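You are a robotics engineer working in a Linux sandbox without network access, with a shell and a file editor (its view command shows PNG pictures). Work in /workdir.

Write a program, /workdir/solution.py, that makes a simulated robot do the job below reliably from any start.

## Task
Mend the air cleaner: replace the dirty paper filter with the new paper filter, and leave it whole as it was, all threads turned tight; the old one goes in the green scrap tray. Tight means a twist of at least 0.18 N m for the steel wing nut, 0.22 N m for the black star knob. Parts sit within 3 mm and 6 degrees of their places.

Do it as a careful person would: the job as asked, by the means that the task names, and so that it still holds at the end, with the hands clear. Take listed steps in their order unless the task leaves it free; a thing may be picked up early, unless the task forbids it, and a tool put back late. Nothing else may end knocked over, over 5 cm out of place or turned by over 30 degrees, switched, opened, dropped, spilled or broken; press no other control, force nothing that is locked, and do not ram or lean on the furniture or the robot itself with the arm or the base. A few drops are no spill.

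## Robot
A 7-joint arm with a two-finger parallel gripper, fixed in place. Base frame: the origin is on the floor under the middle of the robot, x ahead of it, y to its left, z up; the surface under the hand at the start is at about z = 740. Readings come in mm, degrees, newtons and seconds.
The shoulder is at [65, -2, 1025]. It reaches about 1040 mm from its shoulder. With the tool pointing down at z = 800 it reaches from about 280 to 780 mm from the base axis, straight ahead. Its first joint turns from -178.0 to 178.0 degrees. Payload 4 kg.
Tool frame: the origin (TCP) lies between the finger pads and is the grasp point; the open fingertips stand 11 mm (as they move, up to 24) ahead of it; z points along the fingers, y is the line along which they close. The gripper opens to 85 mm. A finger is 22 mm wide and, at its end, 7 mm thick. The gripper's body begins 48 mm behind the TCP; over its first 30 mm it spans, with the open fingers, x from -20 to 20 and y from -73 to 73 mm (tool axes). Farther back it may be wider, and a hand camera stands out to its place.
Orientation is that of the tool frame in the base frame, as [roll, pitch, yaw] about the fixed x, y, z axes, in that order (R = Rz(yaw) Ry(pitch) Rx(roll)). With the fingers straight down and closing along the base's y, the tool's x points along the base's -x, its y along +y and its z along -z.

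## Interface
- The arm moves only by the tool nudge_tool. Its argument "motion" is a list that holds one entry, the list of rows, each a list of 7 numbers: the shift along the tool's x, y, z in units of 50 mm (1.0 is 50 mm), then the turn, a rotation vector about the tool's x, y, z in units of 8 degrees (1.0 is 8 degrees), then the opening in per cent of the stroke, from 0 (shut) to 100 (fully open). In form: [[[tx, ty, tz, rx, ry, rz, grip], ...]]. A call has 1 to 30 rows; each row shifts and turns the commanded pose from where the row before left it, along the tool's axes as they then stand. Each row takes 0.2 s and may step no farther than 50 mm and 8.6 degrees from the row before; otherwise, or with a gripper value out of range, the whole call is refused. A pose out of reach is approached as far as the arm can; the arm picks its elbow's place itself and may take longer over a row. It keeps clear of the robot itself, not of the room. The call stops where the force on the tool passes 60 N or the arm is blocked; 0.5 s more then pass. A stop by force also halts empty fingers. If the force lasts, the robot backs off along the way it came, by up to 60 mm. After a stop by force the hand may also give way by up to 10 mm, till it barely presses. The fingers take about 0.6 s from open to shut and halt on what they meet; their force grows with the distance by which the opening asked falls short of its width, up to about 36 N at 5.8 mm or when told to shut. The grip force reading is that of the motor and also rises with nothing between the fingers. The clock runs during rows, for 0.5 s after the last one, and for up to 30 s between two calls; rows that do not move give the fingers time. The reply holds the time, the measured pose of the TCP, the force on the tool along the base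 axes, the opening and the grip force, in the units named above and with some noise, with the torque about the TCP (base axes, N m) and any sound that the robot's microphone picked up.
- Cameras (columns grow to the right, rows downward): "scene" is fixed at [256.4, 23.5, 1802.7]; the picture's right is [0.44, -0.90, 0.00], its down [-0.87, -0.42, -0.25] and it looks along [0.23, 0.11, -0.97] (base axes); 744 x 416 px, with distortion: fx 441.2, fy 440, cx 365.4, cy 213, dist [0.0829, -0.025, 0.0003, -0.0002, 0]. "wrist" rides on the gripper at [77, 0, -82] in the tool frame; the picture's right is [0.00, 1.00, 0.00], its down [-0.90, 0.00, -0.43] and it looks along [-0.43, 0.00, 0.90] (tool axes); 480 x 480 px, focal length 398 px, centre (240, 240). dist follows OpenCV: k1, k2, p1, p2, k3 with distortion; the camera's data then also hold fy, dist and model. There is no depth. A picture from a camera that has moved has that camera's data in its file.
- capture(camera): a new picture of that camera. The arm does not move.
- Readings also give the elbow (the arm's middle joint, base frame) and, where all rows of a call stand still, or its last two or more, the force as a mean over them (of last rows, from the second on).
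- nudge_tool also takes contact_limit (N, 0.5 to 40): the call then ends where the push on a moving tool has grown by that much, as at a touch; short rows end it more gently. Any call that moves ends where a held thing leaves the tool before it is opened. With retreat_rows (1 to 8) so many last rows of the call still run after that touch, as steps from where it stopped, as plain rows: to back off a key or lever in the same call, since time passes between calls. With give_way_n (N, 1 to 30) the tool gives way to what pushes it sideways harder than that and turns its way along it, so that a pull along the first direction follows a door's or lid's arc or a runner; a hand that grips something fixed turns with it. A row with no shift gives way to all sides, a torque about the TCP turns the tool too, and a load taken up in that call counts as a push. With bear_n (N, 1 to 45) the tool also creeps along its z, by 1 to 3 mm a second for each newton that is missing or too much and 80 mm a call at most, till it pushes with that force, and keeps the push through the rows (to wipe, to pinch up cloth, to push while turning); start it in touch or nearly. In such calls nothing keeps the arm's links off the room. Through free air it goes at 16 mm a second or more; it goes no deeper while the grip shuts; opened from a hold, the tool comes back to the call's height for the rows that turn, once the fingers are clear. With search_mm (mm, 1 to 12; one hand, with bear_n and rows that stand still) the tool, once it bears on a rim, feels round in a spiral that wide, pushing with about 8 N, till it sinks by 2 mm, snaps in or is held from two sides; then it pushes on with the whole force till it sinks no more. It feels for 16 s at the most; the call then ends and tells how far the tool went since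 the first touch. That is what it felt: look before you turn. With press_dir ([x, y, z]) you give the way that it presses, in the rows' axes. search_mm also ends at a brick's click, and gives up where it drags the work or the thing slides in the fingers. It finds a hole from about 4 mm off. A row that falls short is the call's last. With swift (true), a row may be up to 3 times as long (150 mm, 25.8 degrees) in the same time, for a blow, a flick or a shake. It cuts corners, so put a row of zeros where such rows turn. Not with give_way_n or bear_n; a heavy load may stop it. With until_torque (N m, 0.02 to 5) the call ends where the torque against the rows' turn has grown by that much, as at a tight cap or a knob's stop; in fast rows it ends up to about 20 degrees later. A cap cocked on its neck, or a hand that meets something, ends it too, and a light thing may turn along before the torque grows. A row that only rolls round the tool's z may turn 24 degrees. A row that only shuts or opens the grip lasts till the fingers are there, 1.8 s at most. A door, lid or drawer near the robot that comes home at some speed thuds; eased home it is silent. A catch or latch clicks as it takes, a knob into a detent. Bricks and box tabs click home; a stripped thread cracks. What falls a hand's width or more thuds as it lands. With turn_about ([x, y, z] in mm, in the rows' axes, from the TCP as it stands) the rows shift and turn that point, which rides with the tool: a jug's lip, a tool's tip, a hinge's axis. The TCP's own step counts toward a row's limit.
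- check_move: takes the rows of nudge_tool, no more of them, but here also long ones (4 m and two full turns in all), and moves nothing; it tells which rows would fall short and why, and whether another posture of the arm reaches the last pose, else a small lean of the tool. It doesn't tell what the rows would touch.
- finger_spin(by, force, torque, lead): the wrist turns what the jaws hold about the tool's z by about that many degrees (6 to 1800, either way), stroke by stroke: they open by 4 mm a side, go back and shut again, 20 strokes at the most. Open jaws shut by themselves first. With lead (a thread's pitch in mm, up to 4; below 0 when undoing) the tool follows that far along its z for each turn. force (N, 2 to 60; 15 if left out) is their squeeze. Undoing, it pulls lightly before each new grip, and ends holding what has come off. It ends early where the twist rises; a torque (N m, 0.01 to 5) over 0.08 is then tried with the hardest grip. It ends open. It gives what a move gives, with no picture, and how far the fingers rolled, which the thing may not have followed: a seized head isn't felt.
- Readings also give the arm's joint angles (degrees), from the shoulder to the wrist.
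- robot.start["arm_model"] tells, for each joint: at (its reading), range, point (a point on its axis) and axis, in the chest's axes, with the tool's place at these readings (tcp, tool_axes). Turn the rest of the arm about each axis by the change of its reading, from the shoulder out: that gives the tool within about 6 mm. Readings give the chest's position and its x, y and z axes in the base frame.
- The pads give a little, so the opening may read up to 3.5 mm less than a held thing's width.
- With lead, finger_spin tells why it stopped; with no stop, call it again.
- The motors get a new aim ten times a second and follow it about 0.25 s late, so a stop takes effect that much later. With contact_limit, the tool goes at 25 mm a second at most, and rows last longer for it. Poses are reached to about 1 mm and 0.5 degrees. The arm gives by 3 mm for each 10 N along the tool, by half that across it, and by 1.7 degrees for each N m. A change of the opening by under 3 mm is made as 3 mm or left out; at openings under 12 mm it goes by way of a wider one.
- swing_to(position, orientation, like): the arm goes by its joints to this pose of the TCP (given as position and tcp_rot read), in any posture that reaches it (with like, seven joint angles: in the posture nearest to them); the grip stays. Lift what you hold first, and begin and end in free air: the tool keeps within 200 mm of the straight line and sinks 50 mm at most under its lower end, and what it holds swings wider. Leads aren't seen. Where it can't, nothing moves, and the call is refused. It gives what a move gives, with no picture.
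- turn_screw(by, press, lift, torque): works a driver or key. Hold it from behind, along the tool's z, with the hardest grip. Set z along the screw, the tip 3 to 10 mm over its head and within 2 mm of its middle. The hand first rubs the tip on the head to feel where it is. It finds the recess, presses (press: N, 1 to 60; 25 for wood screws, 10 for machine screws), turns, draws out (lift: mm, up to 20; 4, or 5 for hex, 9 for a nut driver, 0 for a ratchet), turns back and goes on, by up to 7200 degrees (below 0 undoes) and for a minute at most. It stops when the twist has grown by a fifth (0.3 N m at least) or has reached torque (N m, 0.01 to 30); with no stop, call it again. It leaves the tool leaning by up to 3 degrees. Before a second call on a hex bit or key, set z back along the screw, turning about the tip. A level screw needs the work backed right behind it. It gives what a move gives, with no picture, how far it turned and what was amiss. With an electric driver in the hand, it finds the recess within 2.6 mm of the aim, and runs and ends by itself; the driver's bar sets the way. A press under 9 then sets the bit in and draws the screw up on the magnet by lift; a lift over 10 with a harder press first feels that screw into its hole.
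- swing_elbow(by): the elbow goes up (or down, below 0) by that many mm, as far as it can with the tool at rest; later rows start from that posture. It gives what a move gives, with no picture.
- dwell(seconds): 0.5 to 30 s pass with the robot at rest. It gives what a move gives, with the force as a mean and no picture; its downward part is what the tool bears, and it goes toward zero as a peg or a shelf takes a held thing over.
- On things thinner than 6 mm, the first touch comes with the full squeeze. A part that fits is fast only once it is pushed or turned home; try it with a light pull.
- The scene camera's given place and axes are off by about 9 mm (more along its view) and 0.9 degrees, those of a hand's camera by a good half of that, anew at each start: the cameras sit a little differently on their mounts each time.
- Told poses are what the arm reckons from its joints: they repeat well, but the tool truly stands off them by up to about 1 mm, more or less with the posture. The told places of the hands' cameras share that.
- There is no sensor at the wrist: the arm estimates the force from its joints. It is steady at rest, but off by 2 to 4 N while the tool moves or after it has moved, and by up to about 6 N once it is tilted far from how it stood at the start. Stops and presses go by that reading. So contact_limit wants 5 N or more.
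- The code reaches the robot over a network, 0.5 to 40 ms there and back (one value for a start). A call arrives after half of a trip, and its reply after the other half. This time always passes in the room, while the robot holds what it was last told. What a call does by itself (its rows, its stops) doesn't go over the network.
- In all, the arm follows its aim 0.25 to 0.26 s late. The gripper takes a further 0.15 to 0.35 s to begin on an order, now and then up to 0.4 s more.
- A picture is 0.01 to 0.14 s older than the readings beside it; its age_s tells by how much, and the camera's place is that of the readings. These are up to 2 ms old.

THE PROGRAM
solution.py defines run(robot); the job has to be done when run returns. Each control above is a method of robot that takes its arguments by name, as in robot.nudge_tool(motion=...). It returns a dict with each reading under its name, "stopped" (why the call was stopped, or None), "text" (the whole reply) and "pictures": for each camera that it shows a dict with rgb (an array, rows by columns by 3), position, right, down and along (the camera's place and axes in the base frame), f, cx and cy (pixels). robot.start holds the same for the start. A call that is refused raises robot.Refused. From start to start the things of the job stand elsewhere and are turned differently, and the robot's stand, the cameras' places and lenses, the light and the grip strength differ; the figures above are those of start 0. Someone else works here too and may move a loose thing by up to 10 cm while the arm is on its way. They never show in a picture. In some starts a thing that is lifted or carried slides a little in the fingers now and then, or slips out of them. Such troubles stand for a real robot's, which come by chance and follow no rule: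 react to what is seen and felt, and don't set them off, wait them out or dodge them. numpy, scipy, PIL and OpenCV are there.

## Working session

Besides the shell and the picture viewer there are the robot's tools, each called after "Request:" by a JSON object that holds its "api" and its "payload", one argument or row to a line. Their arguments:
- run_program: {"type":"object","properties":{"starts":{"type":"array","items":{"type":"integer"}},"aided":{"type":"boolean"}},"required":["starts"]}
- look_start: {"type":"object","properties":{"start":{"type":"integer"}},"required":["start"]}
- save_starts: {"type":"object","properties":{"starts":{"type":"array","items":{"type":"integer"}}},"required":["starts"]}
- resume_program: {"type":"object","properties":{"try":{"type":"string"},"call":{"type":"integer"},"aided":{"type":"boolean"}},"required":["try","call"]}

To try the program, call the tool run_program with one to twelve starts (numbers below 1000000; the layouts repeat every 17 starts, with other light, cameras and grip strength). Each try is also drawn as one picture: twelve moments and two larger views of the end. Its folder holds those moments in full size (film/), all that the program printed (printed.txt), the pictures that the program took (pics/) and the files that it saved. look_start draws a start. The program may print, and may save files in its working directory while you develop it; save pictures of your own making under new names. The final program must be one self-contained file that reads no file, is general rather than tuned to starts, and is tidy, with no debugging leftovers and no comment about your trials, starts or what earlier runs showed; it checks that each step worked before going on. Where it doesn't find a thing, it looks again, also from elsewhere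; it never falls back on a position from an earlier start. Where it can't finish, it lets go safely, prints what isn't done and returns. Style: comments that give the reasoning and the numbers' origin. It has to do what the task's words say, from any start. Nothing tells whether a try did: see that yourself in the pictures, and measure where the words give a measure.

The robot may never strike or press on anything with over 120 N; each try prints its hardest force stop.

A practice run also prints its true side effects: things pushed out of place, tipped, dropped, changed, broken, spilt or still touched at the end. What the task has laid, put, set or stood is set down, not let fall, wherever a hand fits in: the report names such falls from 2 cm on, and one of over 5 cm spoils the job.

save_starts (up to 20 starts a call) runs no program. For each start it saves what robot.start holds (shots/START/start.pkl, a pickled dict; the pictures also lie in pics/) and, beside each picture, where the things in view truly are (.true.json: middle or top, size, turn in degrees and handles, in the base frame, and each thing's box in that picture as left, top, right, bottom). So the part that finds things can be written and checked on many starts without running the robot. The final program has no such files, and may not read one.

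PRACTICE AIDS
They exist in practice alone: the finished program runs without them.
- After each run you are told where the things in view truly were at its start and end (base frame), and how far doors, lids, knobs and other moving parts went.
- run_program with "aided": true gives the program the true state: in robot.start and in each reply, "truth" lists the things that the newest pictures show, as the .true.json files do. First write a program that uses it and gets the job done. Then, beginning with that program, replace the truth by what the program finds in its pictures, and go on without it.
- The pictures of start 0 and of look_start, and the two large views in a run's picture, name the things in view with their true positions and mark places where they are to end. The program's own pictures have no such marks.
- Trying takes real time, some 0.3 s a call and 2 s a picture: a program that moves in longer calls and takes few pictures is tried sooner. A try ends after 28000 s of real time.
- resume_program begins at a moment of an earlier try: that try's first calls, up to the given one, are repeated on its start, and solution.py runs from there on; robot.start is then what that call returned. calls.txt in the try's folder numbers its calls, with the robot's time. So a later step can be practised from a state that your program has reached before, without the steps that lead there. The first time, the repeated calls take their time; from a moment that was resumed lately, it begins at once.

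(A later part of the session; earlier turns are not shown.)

```bash
cd /workdir; cat dev/src/b_parts.py dev/src/c_arm.py
```

```text
# ---------------------------------------------------------------- the parts

TRAY_FLOOR = 4.0
STUD_TOP = 162.6
LOWEST_HAND = STUD_TOP - 47     # over the stud: the palm is 48 mm behind the TCP
SURE = 0.55                     # parts that are there score 0.65 and more, chance fits under 0.4


@dataclass(eq=False)
class Part:
    name: str
    shape: Shape
    seat: float = 0.0       # height of its foot in the assembled cleaner
    hold: float = 0.0       # height of the TCP over its foot when it is gripped
    width: float = 0.0      # what the gripper reads on it
    opening: float = 0.0    # the opening with which the fingers go round it
    entry: float = STUD_TOP     # height of its foot where it first meets something on the way down
    soft: bool = False
    # For the threaded parts:
    lead: float = 0.0       # the thread's pitch
    thread: float = 0.0     # height of its foot where the thread begins
    stroke: float = 0.0     # how far it is undone in one grip: a multiple of its period
    across: float = 0.0     # the hand's yaw against the part's when it is carried
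    firm: float = 0.0       # what the gripper reads in the grip for torque, at the part's own yaw


CLEANER = Cleaner()
TRAY = Part("scrap tray", Tray())

# The filters and the foam are held as far down as LOWEST_HAND allows at their seats.
# The small parts are held with the fingertips just above their feet.
KNOB = Part("star knob", Knob(), seat=154, hold=28, width=29.4, opening=46,
            lead=1.0, thread=160.4, stroke=240, firm=29.4)
COVER = Part("cover", Shape(
    [(36.2, 0), (36.2, 81.5), (33.15, 87.85), (21.2, 90.8), (21.2, 102.4), (19.7, 104)],
    [(36.2, 0), (33.15, 87.85), (21.2, 90.8), (21.2, 102.4), (19.7, 104), (3.7, 104)],
    "red", [(12, 104), (28, 89.5), (36.2, 70)]), seat=50, hold=72, width=71.5, opening=85, entry=119)
# Held by its wing tips the nut stays square and centred; for torque the pads take its hub,
# and the wings then bear on them.
NUT = Part("wing nut", WingNut(), seat=119, hold=26.3, width=36.5, opening=48,
           lead=1.25, thread=128, stroke=180, across=90, firm=14.3)
RETAINER = Part("retainer", Shape(
    [(29.1, 0), (29.1, 1.8), (13.2, 1.9), (13.2, 11.8), (12, 13)], [(29.1, 1.8), (12, 13), (4.4, 13)],
    "grey", [(8, 13), (19, 2), (25, 2), (19, 0)], under=[29.1, 4.4]), seat=106, hold=28, width=25.3, opening=46)
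FOAM = Part("foam sleeve", Shape(
    [(29.3, 0), (29.3, 49.9), (28.4, 51)], [(29.3, 0.8), (28.4, 51), (24.1, 51)],
    "yellow", [(26.3, 51), (29.3, 40), (29.3, 20)], under=[24.1]),
    seat=54, hold=62.5, width=56, opening=76, entry=106, soft=True)
DIRTY = Part("dirty filter", paper_filter("dull"), seat=50, hold=67, width=43.7, opening=64)
NEW = Part("new filter", paper_filter("red"), seat=50, hold=67, width=43.4, opening=64)
STACK = (FOAM, RETAINER, NUT, COVER, KNOB)      # what goes over the filter, in that order

# The foam is only nipped, by 6 mm, so that it stays round enough to go over the filter. Without
# the filter inside, it then bears barely 2 N and may creep down by a millimetre a second,
# so from the bench it is taken deeper.
FOAM_NIP = 52.5
FOAM_DEEP_HOLD = 48.0


# ---------------------------------------------------------------- the arm

class GiveUp(Exception):
    """The job cannot go on."""


class Mishap(Exception):
    """A step went wrong in a way that may be put right: it can be begun again."""


class Arm:
    """Moves in base coordinates. The rows of nudge_tool are steps from the commanded pose,
    so that pose is kept here: `position`, `axes`, and the same as `angles` (yaw, pitch, bank)."""
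    STROKE = 85.3
    LINKS = (420.8, 314.4)  # shoulder to elbow and elbow to wrist, from the arm's model
    TOOL_LENGTH = 309.5     # wrist to TCP
    REACH = 728             # shoulder to wrist with the elbow still a little bent

    def __init__(self, robot):
        self.robot, self.reading = robot, robot.start
        self.shoulder = np.array(robot.start["chest position"]) + [60, 0, 0]
        self.opening = robot.start["gripper_width"]
        self.held = None            # the width of the rigid thing that the fingers hold
        self.position, self.axes, self.angles = self.tcp, self.tool, tool_angles(self.tool)
        self.adrift = False         # whether a stop has left the commanded turn uncertain

    @property
    def tcp(self):
        return np.array(self.reading["position"], float)

    @property
    def tool(self):
        return Rotation.from_euler("xyz", self.reading["tcp_rot"], degrees=True).as_matrix()

    @property
    def yaw(self):
        return self.angles[0]

    @property
    def pitch(self):
        return self.angles[1]

    @property
    def true_yaw(self):
        return nearest(tool_angles(self.tool)[0], 360, self.yaw)

    @property
    def width(self):
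        return self.reading["gripper_width"]

    @property
    def hindrance(self):
        """Why the last move did not arrive; empty if it did. Falling short is not told as a stop."""
        return self.reading["stopped"] or ("out of reach" if "out of reach" in self.reading["text"] else "")

    def at_height(self, z):
        return np.array([*self.position[:2], z])

    def easy_yaw(self, place):
        """The yaw that puts the last joint in the middle of its range: camera on the far side.
        The joint allows 160 degrees either way from there."""
        return bearing(place[:2] - self.shoulder[:2]) - 180

    def posture(self, position, axes):
        """The joint angles for a pose, with the elbow up and the wrist not turned over."""
        span = position - self.TOOL_LENGTH * axes[:, 2] - self.shoulder
        upper, fore = self.LINKS
        elbow = np.degrees(np.arccos(np.clip((span @ span - upper ** 2 - fore ** 2) / (2 * upper * fore), -1, 1)))
        lean = bearing((span[2], np.hypot(*span[:2]))) - bearing([upper, 0] + polar(fore, elbow))
        forearm = rotation([0, 0, bearing(span)]) @ rotation([0, lean + elbow, 0])
        twist, bend, roll = Rotation.from_matrix(forearm.T @ axes).as_euler("ZYZ", degrees=True)
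        return np.array([bearing(span), lean, 0, elbow, -twist, bend, nearest(180 - roll, 360, 0)])

    def reaches(self, position, axes):
        """Whether the joints stay well inside their ranges, and the wrist stays bent:
        on passing through straight it would turn over."""
        elbow, twist, bend, roll = self.posture(position, axes)[3:]
        return 15 < elbow < 138 and abs(twist) < 100 and 15 < bend < 110 and abs(roll) < 145

    def within_reach(self, position, axes):
        """The position, drawn in toward the robot as far as need be."""
        span = position - self.TOOL_LENGTH * axes[:, 2] - self.shoulder
        excess = np.hypot(*span[:2]) - np.sqrt(self.REACH ** 2 - span[2] ** 2)
        return position - max(excess, 0) * unit(span * [1, 1, 0])

    def above(self, position, axes, z):
        """Where the way out from a position is at least at a height, as far as that is in reach."""
        way = way_out(axes)
        return self.within_reach(position + way * max(z - position[2], 0) / way[2], axes)

    def raised(self, z):
        return self.above(self.position, self.axes, z)

    def passes(self, position, *angles):
        """Whether all poses on the straight way to one are in reach."""
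        poses = np.linspace([*self.position, *self.angles], [*position, *angles], 24)[1:-1]
        return all(self.reaches(pose[:3], tool_axes(*pose[3:])) for pose in poses)

    def swing(self, position, *angles):
        """Go to a pose by the joints, ending in the plain posture. The tool may sag by 50 mm on the way."""
        origin, axes = (self.position, self.axes, self.angles), tool_axes(*angles)
        orientation = Rotation.from_matrix(axes).as_euler("xyz", degrees=True)
        try:
            self.reading = self.robot.swing_to(position=position.tolist(), orientation=orientation.tolist(),
                                               like=self.posture(position, axes).tolist())
        except self.robot.Refused as refusal:
            raise Mishap(f"a swing was refused: {refusal}") from refusal
        self.position, self.axes, self.angles, self.adrift = position, axes, angles, False
        if self.take_stock(*origin):
            raise Mishap(f"a swing did not arrive: {self.hindrance}")

    def settle(self):
        """Each roll takes the elbow a little to the side, and in the end a joint would reach its
        stop. And a degree of error in the commanded turn would send a long move 5 mm astray.
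        So raise the elbow again, and make the pose exact by a swing to where the tool already is."""
        if abs(self.reading["joint angles"][2]) > 35:
            self.reading, self.adrift = self.robot.swing_elbow(by=400), True
        if self.adrift and self.reaches(self.position, self.axes):
            self.swing(self.position, *self.angles)

    def row(self, position, angles):
        """The row that steps to a pose. The robot rounds rows to 0.1 mm and 0.01 degrees;
        doing so here lets the next row make up for it."""
        shift = np.round(self.axes.T @ (position - self.position), 1)
        turn = Rotation.from_matrix(self.axes.T @ tool_axes(*angles)).as_rotvec(degrees=True)
        if abs(turn[2]) > 8.5:      # only a pure roll may be that long
            shift[:], turn[:2] = 0, 0
        elif np.linalg.norm(turn) > 8.5:
            turn = 8.5 * unit(turn)
        turn = np.round(turn, 2)
        self.position, self.axes, self.angles = self.position + self.axes @ shift, self.axes @ rotation(turn), angles
        return [*(shift / 50).tolist(), *(turn / 8).tolist(), 100 * self.opening / self.STROKE]

    def follow(self, poses, **limits):
        """Go through up to 30 poses (position and angles), one row each. Gives the reason of a stop."""
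        origin = self.position, self.axes, self.angles
        try:
            self.reading = self.robot.nudge_tool(motion=[[self.row(pose[:3], pose[3:]) for pose in poses]], **limits)
        except self.robot.Refused as refusal:
            self.position, self.axes, self.angles = origin
            raise Mishap(f"a move was refused: {refusal}") from refusal
        return self.take_stock(*origin)

    def take_stock(self, position, axes, angles):
        """See what came of a move that began at the given pose. After a stop the commanded pose
        lies on the rows' line, as far as the tool got, or, as the reply tells, at the measured pose."""
        if self.hindrance:
            on_line = "row's line" in self.hindrance
            line = unit(self.position - position)
            self.position = position + line * ((self.tcp - position) @ line) if on_line else self.tcp
            if not on_line or not np.allclose(axes, self.axes, atol=2e-3):
                yaw, *slant = tool_angles(self.tool)
                slant = np.where(np.isclose(angles[1:], self.angles[1:]), self.angles[1:], slant)
                self.angles = (nearest(yaw, 360, (angles[0] + self.yaw) / 2), *slant)
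                self.axes, self.adrift = self.tool, True
        if self.held and (self.width < self.held - 6 or "left the tool" in self.hindrance):
            raise Mishap("it slipped from the fingers")
        return self.hindrance

    def move(self, position=None, yaw=None, pitch=None, bank=None, stride=40.0, sweep=8.0, **limits):
        """A straight move, in rows of at most `stride` mm and `sweep` degrees (0.2 s each); what is
        not given stays. False if the arm was stopped. The nipped foam is held so lightly that it
        is often reported as having left the tool; such stops are passed over."""
        goal = np.hstack([now if wanted is None else wanted
                          for now, wanted in zip((self.position, *self.angles), (position, yaw, pitch, bank))])
        for _ in range(20):
            here = np.array([*self.position, *self.angles])
            way = goal - here
            count = int(np.ceil(max(np.linalg.norm(way[:3]) / stride, np.linalg.norm(way[3:]) / sweep, 0.5)))
            stopped = self.follow(here + way * np.arange(1, count + 1)[:30, None] / count, **limits)
            if not stopped and count <= 30:
                return True
            if stopped and "left the tool" not in stopped:
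                break
        return False

    def go(self, *pose, **options):
        """A move through free air, which has to arrive."""
        if not self.move(*pose, **options):
            raise Mishap(f"a move did not arrive: {self.hindrance}")

    def roll(self, yaw, sweep=13.0, **limits):
        """Turn about the upright tool's own axis. Faster rows would fling the elbow about."""
        return self.move(yaw=yaw, sweep=sweep, **limits)

    def feel(self, position, stride=1.5, pitch=None):
        """A slow move that ends at a touch of 6 N. A stop comes 0.25 s late and the arm is as
        stiff as 3.3 N/mm, so 1.5 mm rows add some 6 N more. True if nothing was met. Stretched
        out, the arm reads forces too low; a touch then shows as the tool lagging behind."""
        arrived = self.move(position, pitch=pitch, stride=stride, sweep=1.5, contact_limit=6.0)
        return arrived and np.linalg.norm(self.tcp - position) < 3

    def probe(self, position, stride, pitch=None):
        """As feel(), but a touch counts only if a second try ends at the same place,
        since the force reading sometimes jumps in free air."""
        for _ in range(5):
            before = self.tcp
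            if self.feel(position, stride, pitch):
                return True
            if np.linalg.norm(self.tcp - before) < 1.5:
                break
        return False

    def sink(self, position, stride=5.0):
        """A move down to where nothing should be in the way."""
        if not self.probe(position, stride):
            raise Mishap("something was in the hand's way")

    def relax(self):
        """Stop pushing down."""
        self.move(self.at_height(max(self.position[2], self.tcp[2])))

    def grip(self, opening):
        self.opening, self.held = float(min(opening, self.STROKE)), None
        self.move()
```

```bash
cd /workdir; cat dev/src/d_bench.py; sed -n 1,330p dev/src/e_job.py
```

```text
# ---------------------------------------------------------------- the bench

class Bench:
    """What is known of the work place: its height, the stud, where the parts are, and a map,
    in 10 mm cells, of where bare wood or something unknown was seen."""
    CELL = 10

    def __init__(self, height):
        self.height = height
        self.stud = None            # the pose of the cleaner
        self.stacked = {}           # part -> pose, for parts on the stud
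        self.loose = {}             # part -> pose, for parts that stand elsewhere
        x, y = np.meshgrid(np.arange(0, 1100, self.CELL), np.arange(-800, 800, self.CELL))
        self.cells = np.stack([x, y], -1).astype(float)
        self.wood = np.zeros(x.shape, bool)
        self.other = np.zeros(x.shape, bool)

    def on_stud(self, height):
        return self.stud.foot + height * UP

    def distance(self, place):
        return np.linalg.norm(self.cells - place[:2], axis=2)

    def stand(self, part, pose):
        """Enter a loose part. It accounts for whatever unknown thing was seen there."""
        self.loose[part] = pose
        self.other &= self.distance(pose.foot) > part.shape.radius + 30

    def stack(self, part, pose):
        """Enter a part on the stud, which centres it."""
        self.stacked[part] = Pose(self.on_stud(pose.foot[2] - self.height), pose.yaw)

    def in_tray(self, part):
        """The tray's floor reaches 50 mm from its middle."""
        return part in self.loose and (abs(self.loose[TRAY].to_own(self.loose[part].foot)[:2]) < 45).all()

    def floor(self, points):
        """The height of what lies under points: the cleaner's plate, the tray's floor or the bench."""
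        on_plate = (abs(self.stud.to_own(points)[:, :2]) < CLEANER.PLATE).all(1)
        in_tray = (abs(self.loose[TRAY].to_own(points)[:, :2]) < 58).all(1)
        return 6.0 * on_plate + TRAY_FLOOR * in_tray

    def things(self, skip=None):
        """Known things as upright cylinders: x, y, radius, height. The cleaner is two of them."""
        rows = [(*self.stud.foot[:2], 74, 10), (*self.stud.foot[:2], 42, 175)]
        rows += [(*pose.foot[:2], part.shape.radius, pose.foot[2] - self.height + part.shape.height)
                 for part, pose in self.loose.items() if part is not skip]
        return np.array(rows)

    def sort_cells(self, picture):
        """The cells that a picture shows as wood, and as something that is not a known thing."""
        hidden = picture.covered.copy()
        for x, y, radius, top in self.things():
            rim = ring(radius + 8, self.height)[:, :3] + [x, y, 0]
            hidden |= picture.hull(np.vstack([rim, rim + (top + 5) * UP]))
        where = picture.index(picture.project(np.dstack([self.cells, np.full(self.wood.shape, self.height)])))
        wood = cv2.blur(picture.colours["wood"].astype(np.float32), (7, 7))[where]
        return ~hidden[where] & (wood > 0.6), ~hidden[where] & (wood < 0.3)

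    def note(self, picture):
        wood, other = self.sort_cells(picture)
        self.wood |= wood
        self.other |= other

    def still_free(self, picture, place, radius):
        """Whether the wood round a place is still bare. What has come there goes into the map."""
        taken = self.sort_cells(picture)[1] & self.wood
        if (taken & (self.distance(place) < radius)).sum() < 3:
            return True
        self.wood &= ~taken
        self.other |= taken
        return False

    def strays(self, picture, shape):
        """The middles of the new patches in a picture that lie amid wood and could be the shape:
        from a third of its foot's area to four times the largest part's. One that touches
        the bench's edge or another thing shows only where there was plain wood before."""
        least = (shape.profile[0, 0] / self.CELL) ** 2
        wood, other = self.sort_cells(picture)
        for cells in (other, other & self.wood & ~self.other):
            count, labels = cv2.connectedComponents(cells.astype(np.uint8))
            for patch in (labels == label for label in range(1, count)):
                round_it = cv2.dilate(patch.astype(np.uint8), np.ones((5, 5))).astype(bool) & ~patch
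                new = (self.wood | ~self.other)[patch].mean() > 0.5
                if new and least < patch.sum() < 300 and wood[round_it].mean() > 0.3:
                    yield np.array([*self.cells[patch].mean(0), self.height])

    def obstacles(self, skip):
        """Known things and unknown patches as cylinders. Nothing is known of a patch's height,
        so it is taken to rise steeply from its border, as the leaning leaflet does."""
        patches = cv2.morphologyEx((self.other & ~self.wood).astype(np.uint8), cv2.MORPH_OPEN, np.ones((3, 3)))
        depth = self.CELL * cv2.distanceTransform(patches, cv2.DIST_L2, 3)
        near = (depth > 0) & (depth < 140)
        unknown = np.c_[self.cells[near], np.full(near.sum(), 7.0), 20 + 1.6 * depth[near]]
        return np.vstack([self.things(skip), unknown])

    def clearance(self, obstacles, position, axes, opening):
        """The least gap round the hand, as a set of balls in the tool frame: fingertips, links,
        palm, camera and wrist. Only the fingertips may come close to the bench top."""
        balls = [(0, side * y, z, radius) for y, z, radius in (
            (opening / 2 + 3, fingertip(opening) - 10, 11), (opening / 2 + 10, -15, 14), (52, -55, 22))
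            for side in (-1, 1)]
        balls = np.array(balls + [(0, 0, -70, 38), (77, 0, -82, 28), (45, 0, -100, 25), (60, 0, -185, 50),
                                  *((0, 0, z, 52) for z in (-130, -200, -260, -310))])
        x, y, z = (balls[:, :3] @ axes.T + position - self.height * UP).T[:, :, None]
        beside = np.maximum(np.hypot(x - obstacles[:, 0], y - obstacles[:, 1]) - obstacles[:, 2], 0)
        gaps = np.hypot(beside, np.maximum(z - obstacles[:, 3], 0)) - balls[:, 3:]
        return float(min(gaps.min(), (z - balls[:, 3:])[2:].min()))

    def free_spots(self, part, shoulder):
        """Patches of bare wood near the cleaner, each with a cost, that leave the hand room
        on all sides and would still be in reach if the part were pushed by 10 cm."""
        known = self.wood.copy()
        for x, y, radius, _ in self.things(part):
            known |= self.distance([x, y]) < radius + 40
        known = cv2.morphologyEx(known.astype(np.uint8), cv2.MORPH_CLOSE, np.ones((3, 3)))
        room = self.CELL * cv2.distanceTransform(known, cv2.DIST_L2, 3)
        for x, y, radius, top in self.things(part):
            # Beside a tall thing the gripper's body and the camera need room, else just the fingers.
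            tall = max(top, part.shape.height) > 60
            room = np.minimum(room, self.distance([x, y]) - radius - (25 if tall else -5))
        out = self.distance(shoulder)
        usable = self.wood & (out > 290) & (out < 590) & (room > part.shape.radius + 25)
        cost = self.distance(self.stud.foot) + 10 * np.maximum(part.shape.radius + 60 - room, 0)
        cost = (cost + np.maximum(390 - out, 0))[usable]
        return [(np.array([*self.cells[usable][i], self.height]), cost[i]) for i in np.argsort(cost)[:160:4]]


# ---------------------------------------------------------------- the job

@dataclass
class Grasp:
    """How a part sits in the hand."""
    part: Part
    offset: np.ndarray      # its foot in the tool frame
    level: float            # the hand's pitch at which it is upright
    turn: float             # its yaw against the hand's

    def pose(self, position, yaw, pitch):
        axes = tool_axes(yaw, pitch)
        return Pose(position + axes @ self.offset, yaw + self.turn, (self.level - pitch) * axes[:, 1])

    def hand_for(self, place, yaw, pitch):
        """The TCP position at which the part rests on a place."""
        return place - self.part.shape.support(self.pose(np.zeros(3), yaw, pitch))


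class Job:
    # Radius and bearing of the TCP for the overview pictures. The first three cover the space
    # ahead of the robot, the others are for things not found there.
    LOOKOUTS = [polar(*place) for place in ((585, 12), (585, -20), (585, 44), (420, 35), (420, -10),
                                            (700, 25), (700, -5), (560, 72), (560, -50))]
    DOWNWARD = -25.0            # the pitch at which the camera looks straight down
    PITCHES = (-78, 35)         # beyond these the wrist or the camera gets to the bench first
    HIGH = 265                  # the TCP height at which even the held cover passes over the stud
    NOMINAL_BENCH = 740.0       # from the robot's description; measured by touch later
    # Sideways steps with which a hole is felt for; 0.6 mm is about the play on the stud.
    SPIRAL = [np.zeros(2)] * 2 + [polar(radius, angle) for radius in (0.6, 1.2, 1.9)
                                  for angle in (0, 180, 90, 270, 45, 225, 135, 315)]

    def __init__(self, robot):
        self.robot = robot
        self.arm = Arm(robot)
        self.camera, self.bench = Camera(), Bench(self.NOMINAL_BENCH)
        self.grasp = None
        self.label = 0.0        # the way the cover's label faced at the start
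        self.steps = [("find the cleaner, the new filter and the tray", self.prepare, None)]
        self.steps += [(f"take off the {part.name}", self.remove, part) for part in STACK[::-1]]
        self.steps += [("scrap the dirty filter", self.scrap, DIRTY)]
        self.steps += [(f"fit the {part.name}", self.install, part) for part in (NEW, *STACK)]
        self.steps += [("see that the dirty filter is still in the tray", self.scrap, DIRTY)]

    # ---- getting about

    def travel_height(self, pitch):
        """The TCP height at which the fingers, or what they hold, pass over the cleaner."""
        hanging = [self.grasp.hand_for(np.zeros(3), 0.0, p)[2] for p in (pitch, 0.0, self.arm.pitch) if self.grasp]
        return self.bench.height + STUD_TOP + 20 + max([38, *hanging])

    def travel(self, place, yaw, pitch=0.0, bank=0.0, height=0.0):
        """Go up, and then across to a place, at least at the travel height. Where the straight
        way is too much for the wrist, the hand crosses upright and slants only at the end."""
        arm, safe, stride = self.arm, self.travel_height(pitch), 25 if self.grasp else 40
        if arm.position[2] < safe - 1:
            arm.go(arm.raised(safe), stride=25)
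            self.check_foam()
        arm.settle()
        position = np.array([*place[:2], max(safe, self.bench.height + height)])
        position = arm.within_reach(position, tool_axes(yaw, pitch, bank))
        if not arm.passes(position, yaw, pitch, bank):
            for stop, turn in ((arm.position, arm.yaw), (position, yaw)):
                arm.go(arm.within_reach(stop, tool_axes(turn)), turn, 0.0, 0.0, stride=stride)
        arm.go(position, yaw, pitch, bank, stride=stride)
        self.check_foam()

    def choose_hand(self, part, opening, options):
        """Of options (cost, position, yaw, pitch and perhaps bank), the one that leaves the hand
        most room for its cost. The last stretch down to the part has to be straight."""
        arm, bench, choices = self.arm, self.bench, []
        obstacles = bench.obstacles(part)
        for cost, position, yaw, *slant in options:
            easy, axes = arm.easy_yaw(position), tool_axes(yaw, *slant)
            yaw = nearest(yaw, 360, easy)
            way = [arm.above(position, axes, bench.height + self.HIGH),
                   position + (part.shape.height + 20) * way_out(axes), position]
            if abs(yaw - easy) < 160 and all(arm.reaches(point, axes) for point in way):
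                gap = bench.clearance(obstacles, position, axes, opening)
                choices.append((cost + 0.03 * abs(yaw - easy) - min(gap, 20, 10 * gap), position, yaw, *slant))
        if not choices:
            raise Mishap(f"the hand has no place in reach for the {part.name}")
        return min(choices, key=lambda choice: choice[0])[1:]

    # ---- looking

    def look(self, hide_held=True):
        picture = Picture({**self.arm.reading, **self.robot.capture(camera="wrist")}, self.camera)
        if self.grasp and hide_held:
            picture.hide(self.grasp.part.shape, self.held_pose())
        return picture

    def lookout(self, place):
        """A picture straight down from high above."""
        self.travel(place, self.arm.easy_yaw(place), self.DOWNWARD, height=400)
        return self.look()

    def look_round(self, position):
        """Pictures from four sides, with the hand upright at a position."""
        easy, pictures = self.arm.easy_yaw(position), []
        for side in (135, 45, -45, -135):
            self.arm.go(position, easy + side, 0.0)
            pictures.append(self.look())
        return pictures

    def look_at(self, place, height):
        """Pictures of a place on the bench from four sides. Where the upright hand cannot
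        get over it, it points there from four sides that are all toward the robot."""
        easy, pictures = self.arm.easy_yaw(place), []
        if self.arm.reaches(place + height * UP, tool_axes(easy)):
            self.travel(place, easy, height=height)
            return self.look_round(self.arm.position)
        for yaw in easy + np.array([60, 20, -20, -60]):
            self.travel(place[:2] + polar(height * np.tan(np.radians(32)), yaw), yaw, -32.0, height=height)
            pictures.append(self.look())
        return pictures

    def prepare(self, _):
        self.camera, self.bench = Camera(), Bench(self.NOMINAL_BENCH)
        self.survey()
        self.calibrate()

    def survey(self):
        """Find the cleaner, the new filter and the tray, and map the bare bench."""
        arm, bench = self.arm, self.bench
        arm.grip(85)
        # The arm may start in the mirror posture, from which the first joint would run into its stop.
        start = np.array([*0.8 * self.LOOKOUTS[0], bench.height + 400])
        arm.swing(start, arm.easy_yaw(start), 0.0, 0.0)
        pictures = [self.lookout(place) for place in self.LOOKOUTS[:3]]
        # Wood fills most of these pictures, so their commonest chroma is the wood's.
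        chroma = np.vstack([p.chroma[~p.covered][::23] for p in pictures])
        wood = np.median(chroma, 0)
        for _ in range(10):
            wood = chroma[np.linalg.norm(chroma - wood, axis=1) < 0.1].mean(0)
        self.camera.wood = wood
        bench.stud = self.spot(CLEANER, "air cleaner", pictures)
        for part in (NEW, TRAY):
            bench.loose[part] = self.spot(part.shape, part.name, pictures)
        for picture in pictures:
            bench.note(picture)

    def spot(self, shape, name, pictures):
        """Find a shape standing on the bench in overview pictures, taking more as needed."""
        def best_in(picture):
            return picture.find(shape, Pose(np.array([*picture.eye[:2], self.bench.height])), 375)

        pose = best(map(best_in, pictures))
        while pose.score < SURE:
            if len(pictures) == len(self.LOOKOUTS):
                raise Mishap(f"the {name} was not found")
            pictures.append(self.lookout(self.LOOKOUTS[len(pictures)]))
            pose = best_in(pictures[-1])
        return pose

    def calibrate(self):
        """Find the stud's axis and the camera's true mount together. Seen from four sides, the
        cleaner seems to wander by the mount's error; a touch on the knob fixes the height."""
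        arm, bench, camera = self.arm, self.bench, self.camera
        pictures = self.look_round(bench.on_stud(232))
        seen = [p.find(CLEANER, bench.stud, 25, bench.stud.yaw + np.array([-5, 0, 5]), height=8, sideways=10)
                for p in pictures]
        good = [(p, pose) for p, pose in zip(pictures, seen) if pose.score > 0.4]
        if len(good) < 3:
            raise Mishap("the cleaner was not seen well enough from close by")
        # Each sighting is the true foot less the mount's shift; the last rows keep that shift small.
        rows = [np.c_[np.eye(3), -p.told_axes] for p, _ in good] + [np.c_[np.zeros((3, 3)), 0.05 * np.eye(3)]]
        feet = [pose.foot for _, pose in good] + [np.zeros(3)]
        solution = np.linalg.lstsq(np.vstack(rows), np.concatenate(feet), rcond=None)[0]
        bench.stud, camera.mount[:3] = Pose(solution[:3], np.median([pose.yaw for _, pose in good])), solution[3:]
        self.adjust(pictures, height=3.0)

        arm.grip(0)
        top = bench.on_stud(KNOB.seat + KNOB.shape.height + fingertip(0))
        arm.go(top + 16 * UP)
        if arm.probe(top - 22 * UP, stride=1.0):
            raise Mishap("the knob was not where it was seen")
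        lift = arm.tcp[2] - top[2]
        bench.stud = Pose(bench.stud.foot + lift * UP, bench.stud.yaw)
        camera.mount[:3] += lift * pictures[0].told_axes[2]
        arm.go(arm.at_height(arm.tcp[2] + 10))
        arm.grip(85)

        camera.margin = 2.0
        close = self.look_round(bench.on_stud(KNOB.seat + KNOB.hold + 8))
        knob_yaw = self.adjust(pictures + close, height=0.01)
        camera.margin, bench.height = 1.0, bench.stud.foot[2]
        for pose in bench.loose.values():
            pose.foot[2] = bench.height
        self.label = label_bearing(close, bench.on_stud(COVER.seat))
        for part in (DIRTY, *STACK):
            bench.stack(part, Pose(bench.on_stud(part.seat), {KNOB: knob_yaw, COVER: self.label}.get(part, 0.0)))

    def adjust(self, pictures, height):
        """Fit the mount and the cleaner's pose to pictures of the closed cleaner. Gives the knob's yaw."""
        bench = self.bench
        knob = best(p.find(KNOB.shape, Pose(bench.on_stud(KNOB.seat)), 6) for p in pictures[-2:])

        def posed(x):
            self.camera.mount, bench.stud = x[:6].copy(), Pose(x[6:9], x[9])
            shapes = [(CLEANER, bench.stud), (KNOB.shape, Pose(bench.on_stud(KNOB.seat), x[10]))]
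            return [(picture, *shape) for picture in pictures for shape in shapes]

        start = [*self.camera.mount, *bench.stud.foot, bench.stud.yaw, knob.yaw]
        x = fit(posed, start, [3, 3, 3, 1, 1, 1, 5, 5, height, 3, 3], reaches=(5, 4, 3, 2, 1.5))
        if np.median([picture.score(shape, pose) for picture, shape, pose in posed(x)]) < SURE:
            raise Mishap("the camera could not be calibrated on the cleaner")
        return x[10]

    def locate(self, part):
        """Bring a loose part's pose up to date. It may have been pushed by 10 cm, and if it is
        not in view, it is looked for from higher up and from either side."""
        known, picture = self.bench.loose[part], self.look()
        pose = picture.find(part.shape, known, 8)
        if pose.score < SURE + 0.1:
            pose = best([pose, picture.find(part.shape, known, 125)])
        for shift in ((-60, 0), (-60, 110), (-60, -110)):
            if pose.score < SURE:
                pose = self.lookout(known.foot[:2] + shift).find(part.shape, known, 125)
        if pose.score < SURE:
            raise Mishap(f"the {part.name} was not found where it stood")
        self.bench.stand(part, pose)
        return pose

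    def sight(self, part):
        """Hover over the stud and fit a part there. Gives the height of its foot."""
        arm, bench = self.arm, self.bench
        known = bench.stacked[part]
        place = bench.on_stud(max(known.foot[2] - bench.height + part.hold + 35, STUD_TOP + 30))
        if apart(arm.position, place) > 15:
            self.travel(place, arm.easy_yaw(place))
        arm.go(arm.at_height(place[2]), stride=25)
        arm.go(place, pitch=0.0)
        for turn in (0, 70, -70):
            if turn:
                arm.roll(arm.easy_yaw(place) + turn)
            pose = self.look().find(part.shape, known, 2, sideways=0.5, height=1.0)
            if pose.score > SURE and apart(pose.foot, place) < 3:
                bench.stack(part, pose)
                return pose.foot[2] - bench.height
        raise Mishap(f"the {part.name} was not seen on the stud")

    # ---- holding things

    def held_pose(self):
        return self.grasp.pose(self.arm.tcp, self.arm.yaw, self.arm.pitch)

    def close_on(self, part, pose, width=None):
        """Shut the fingers on a part. False if they miss it or a width that is given."""
        arm = self.arm
        arm.grip(FOAM_NIP if part.soft else 0)
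        if not part.soft and (arm.width < 5 or width and abs(arm.width - width) > 3):
            arm.grip(part.opening)
            return False
        # The jaws centre the part along their closing line.
        offset, axes = arm.tool.T @ (pose.foot - arm.tcp) * [1, 0, 1], arm.axes.T @ pose.axes
        level = bearing((-axes[2, 2], -axes[0, 2]))
        self.grasp = Grasp(part, offset, level, bearing(tool_axes(0.0, level) @ axes[:, 0]))
        arm.held = None if part.soft else arm.width
        return True

    def check_foam(self):
        """The fingers cannot tell whether they still hold the nipped foam, but the camera can."""
        if self.grasp and self.grasp.part.soft:
            if self.look(hide_held=False).coloured(FOAM.shape, self.held_pose())[0] < 0.35:
                self.grasp = None
                raise Mishap("it slipped from the fingers")

    def let_go(self, opening=0.0):
        """Gives the pose in which the part was left."""
        pose = self.held_pose()
        self.arm.grip(max(opening, self.grasp.part.opening))
        self.grasp = None
        return pose

    def grip_point(self, part, pose, axes):
        """The TCP position from which the middle of the pads, 8 mm behind the tips, takes a part at
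        the usual place along its axis, or at its widest if it is upside down; drawn back as far as
        the palm and the fingertips need."""
        tip, shape = fingertip(part.width), part.shape
        along = (FOAM_DEEP_HOLD if part.soft else part.hold) - tip + 8
        if pose.lean > 120:
            radii, heights = shape.profile.T
            tip, along = fingertip(2 * radii.max()), heights[radii == radii.max()].mean()
        position, cloud = pose.to_base(along * UP) - (tip - 8) * axes[:, 2], pose.to_base(shape.cloud)
        lowest = position[2] - abs(axes[2]) @ [11, part.opening / 2 + 7, tip]
        return position - axes[:, 2] * max(0, ((position - cloud) @ axes[:, 2]).max() - 44,
                                           (lowest - cloud[:, 2].min() - 2) / axes[2, 2])

    def pick(self, part):
        """Take a part that stands loose. It is looked at from far, from near and between the
        fingers, and the approach begins again whenever it has moved."""
        arm, bench = self.arm, self.bench
        period = part.shape.period
        arm.grip(part.opening)
        for _ in range(6):
            pose = bench.loose[part]
            position, yaw, pitch = self.choose_hand(part, part.opening, [
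                (max(-0.4 * pitch, pitch), self.grip_point(part, pose, tool_axes(yaw, pitch)), yaw, pitch)
                for yaw in pose.yaw + part.across + np.arange(0, 360, period or 15) for pitch in range(-32, 25, 8)])
            self.travel(position, yaw, pitch)
            for room in (45, 32):
                hand, before, pose = arm.position, pose, self.locate(part)
                if apart(before.foot, pose.foot) > 10 or apart(hand, arm.position) > 1:
                    break
                yaw = nearest(pose.yaw + part.across, period, yaw) if period else yaw
                position = self.grip_point(part, pose, tool_axes(yaw, pitch))
                arm.go(arm.above(position, tool_axes(yaw, pitch), hand[2]), yaw)
                arm.sink(np.array([*position[:2], pose.foot[2] + part.shape.height + room]))
            else:
                if arm.probe(position, stride=3.0):
                    pose = self.look().find(part.shape, pose, 5, [pose.yaw])
                    there = pose.score > SURE and apart(self.grip_point(part, pose, arm.axes), arm.tcp) < 2.5
                    if there and self.close_on(part, pose, part.width):
                        del bench.loose[part]
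                        return
        raise Mishap(f"the {part.name} could not be picked up")

    def set_down(self, place, yaw, pitch):
        """Lower the held part till it is felt to stand, let go, and see where it stands."""
        arm, part = self.arm, self.grasp.part
        position = self.grasp.hand_for(place, yaw, pitch)
        self.travel(position, yaw, pitch)
        arm.sink(position + 20 * UP)
        # The foam gives before a touch is felt, so it goes by its height alone.
        arm.probe(position - (0.5 if part.soft else 4.0) * UP, stride=1.0)
        arm.relax()
        pose = self.let_go(85 if abs(pitch) > 1 else 0)
```

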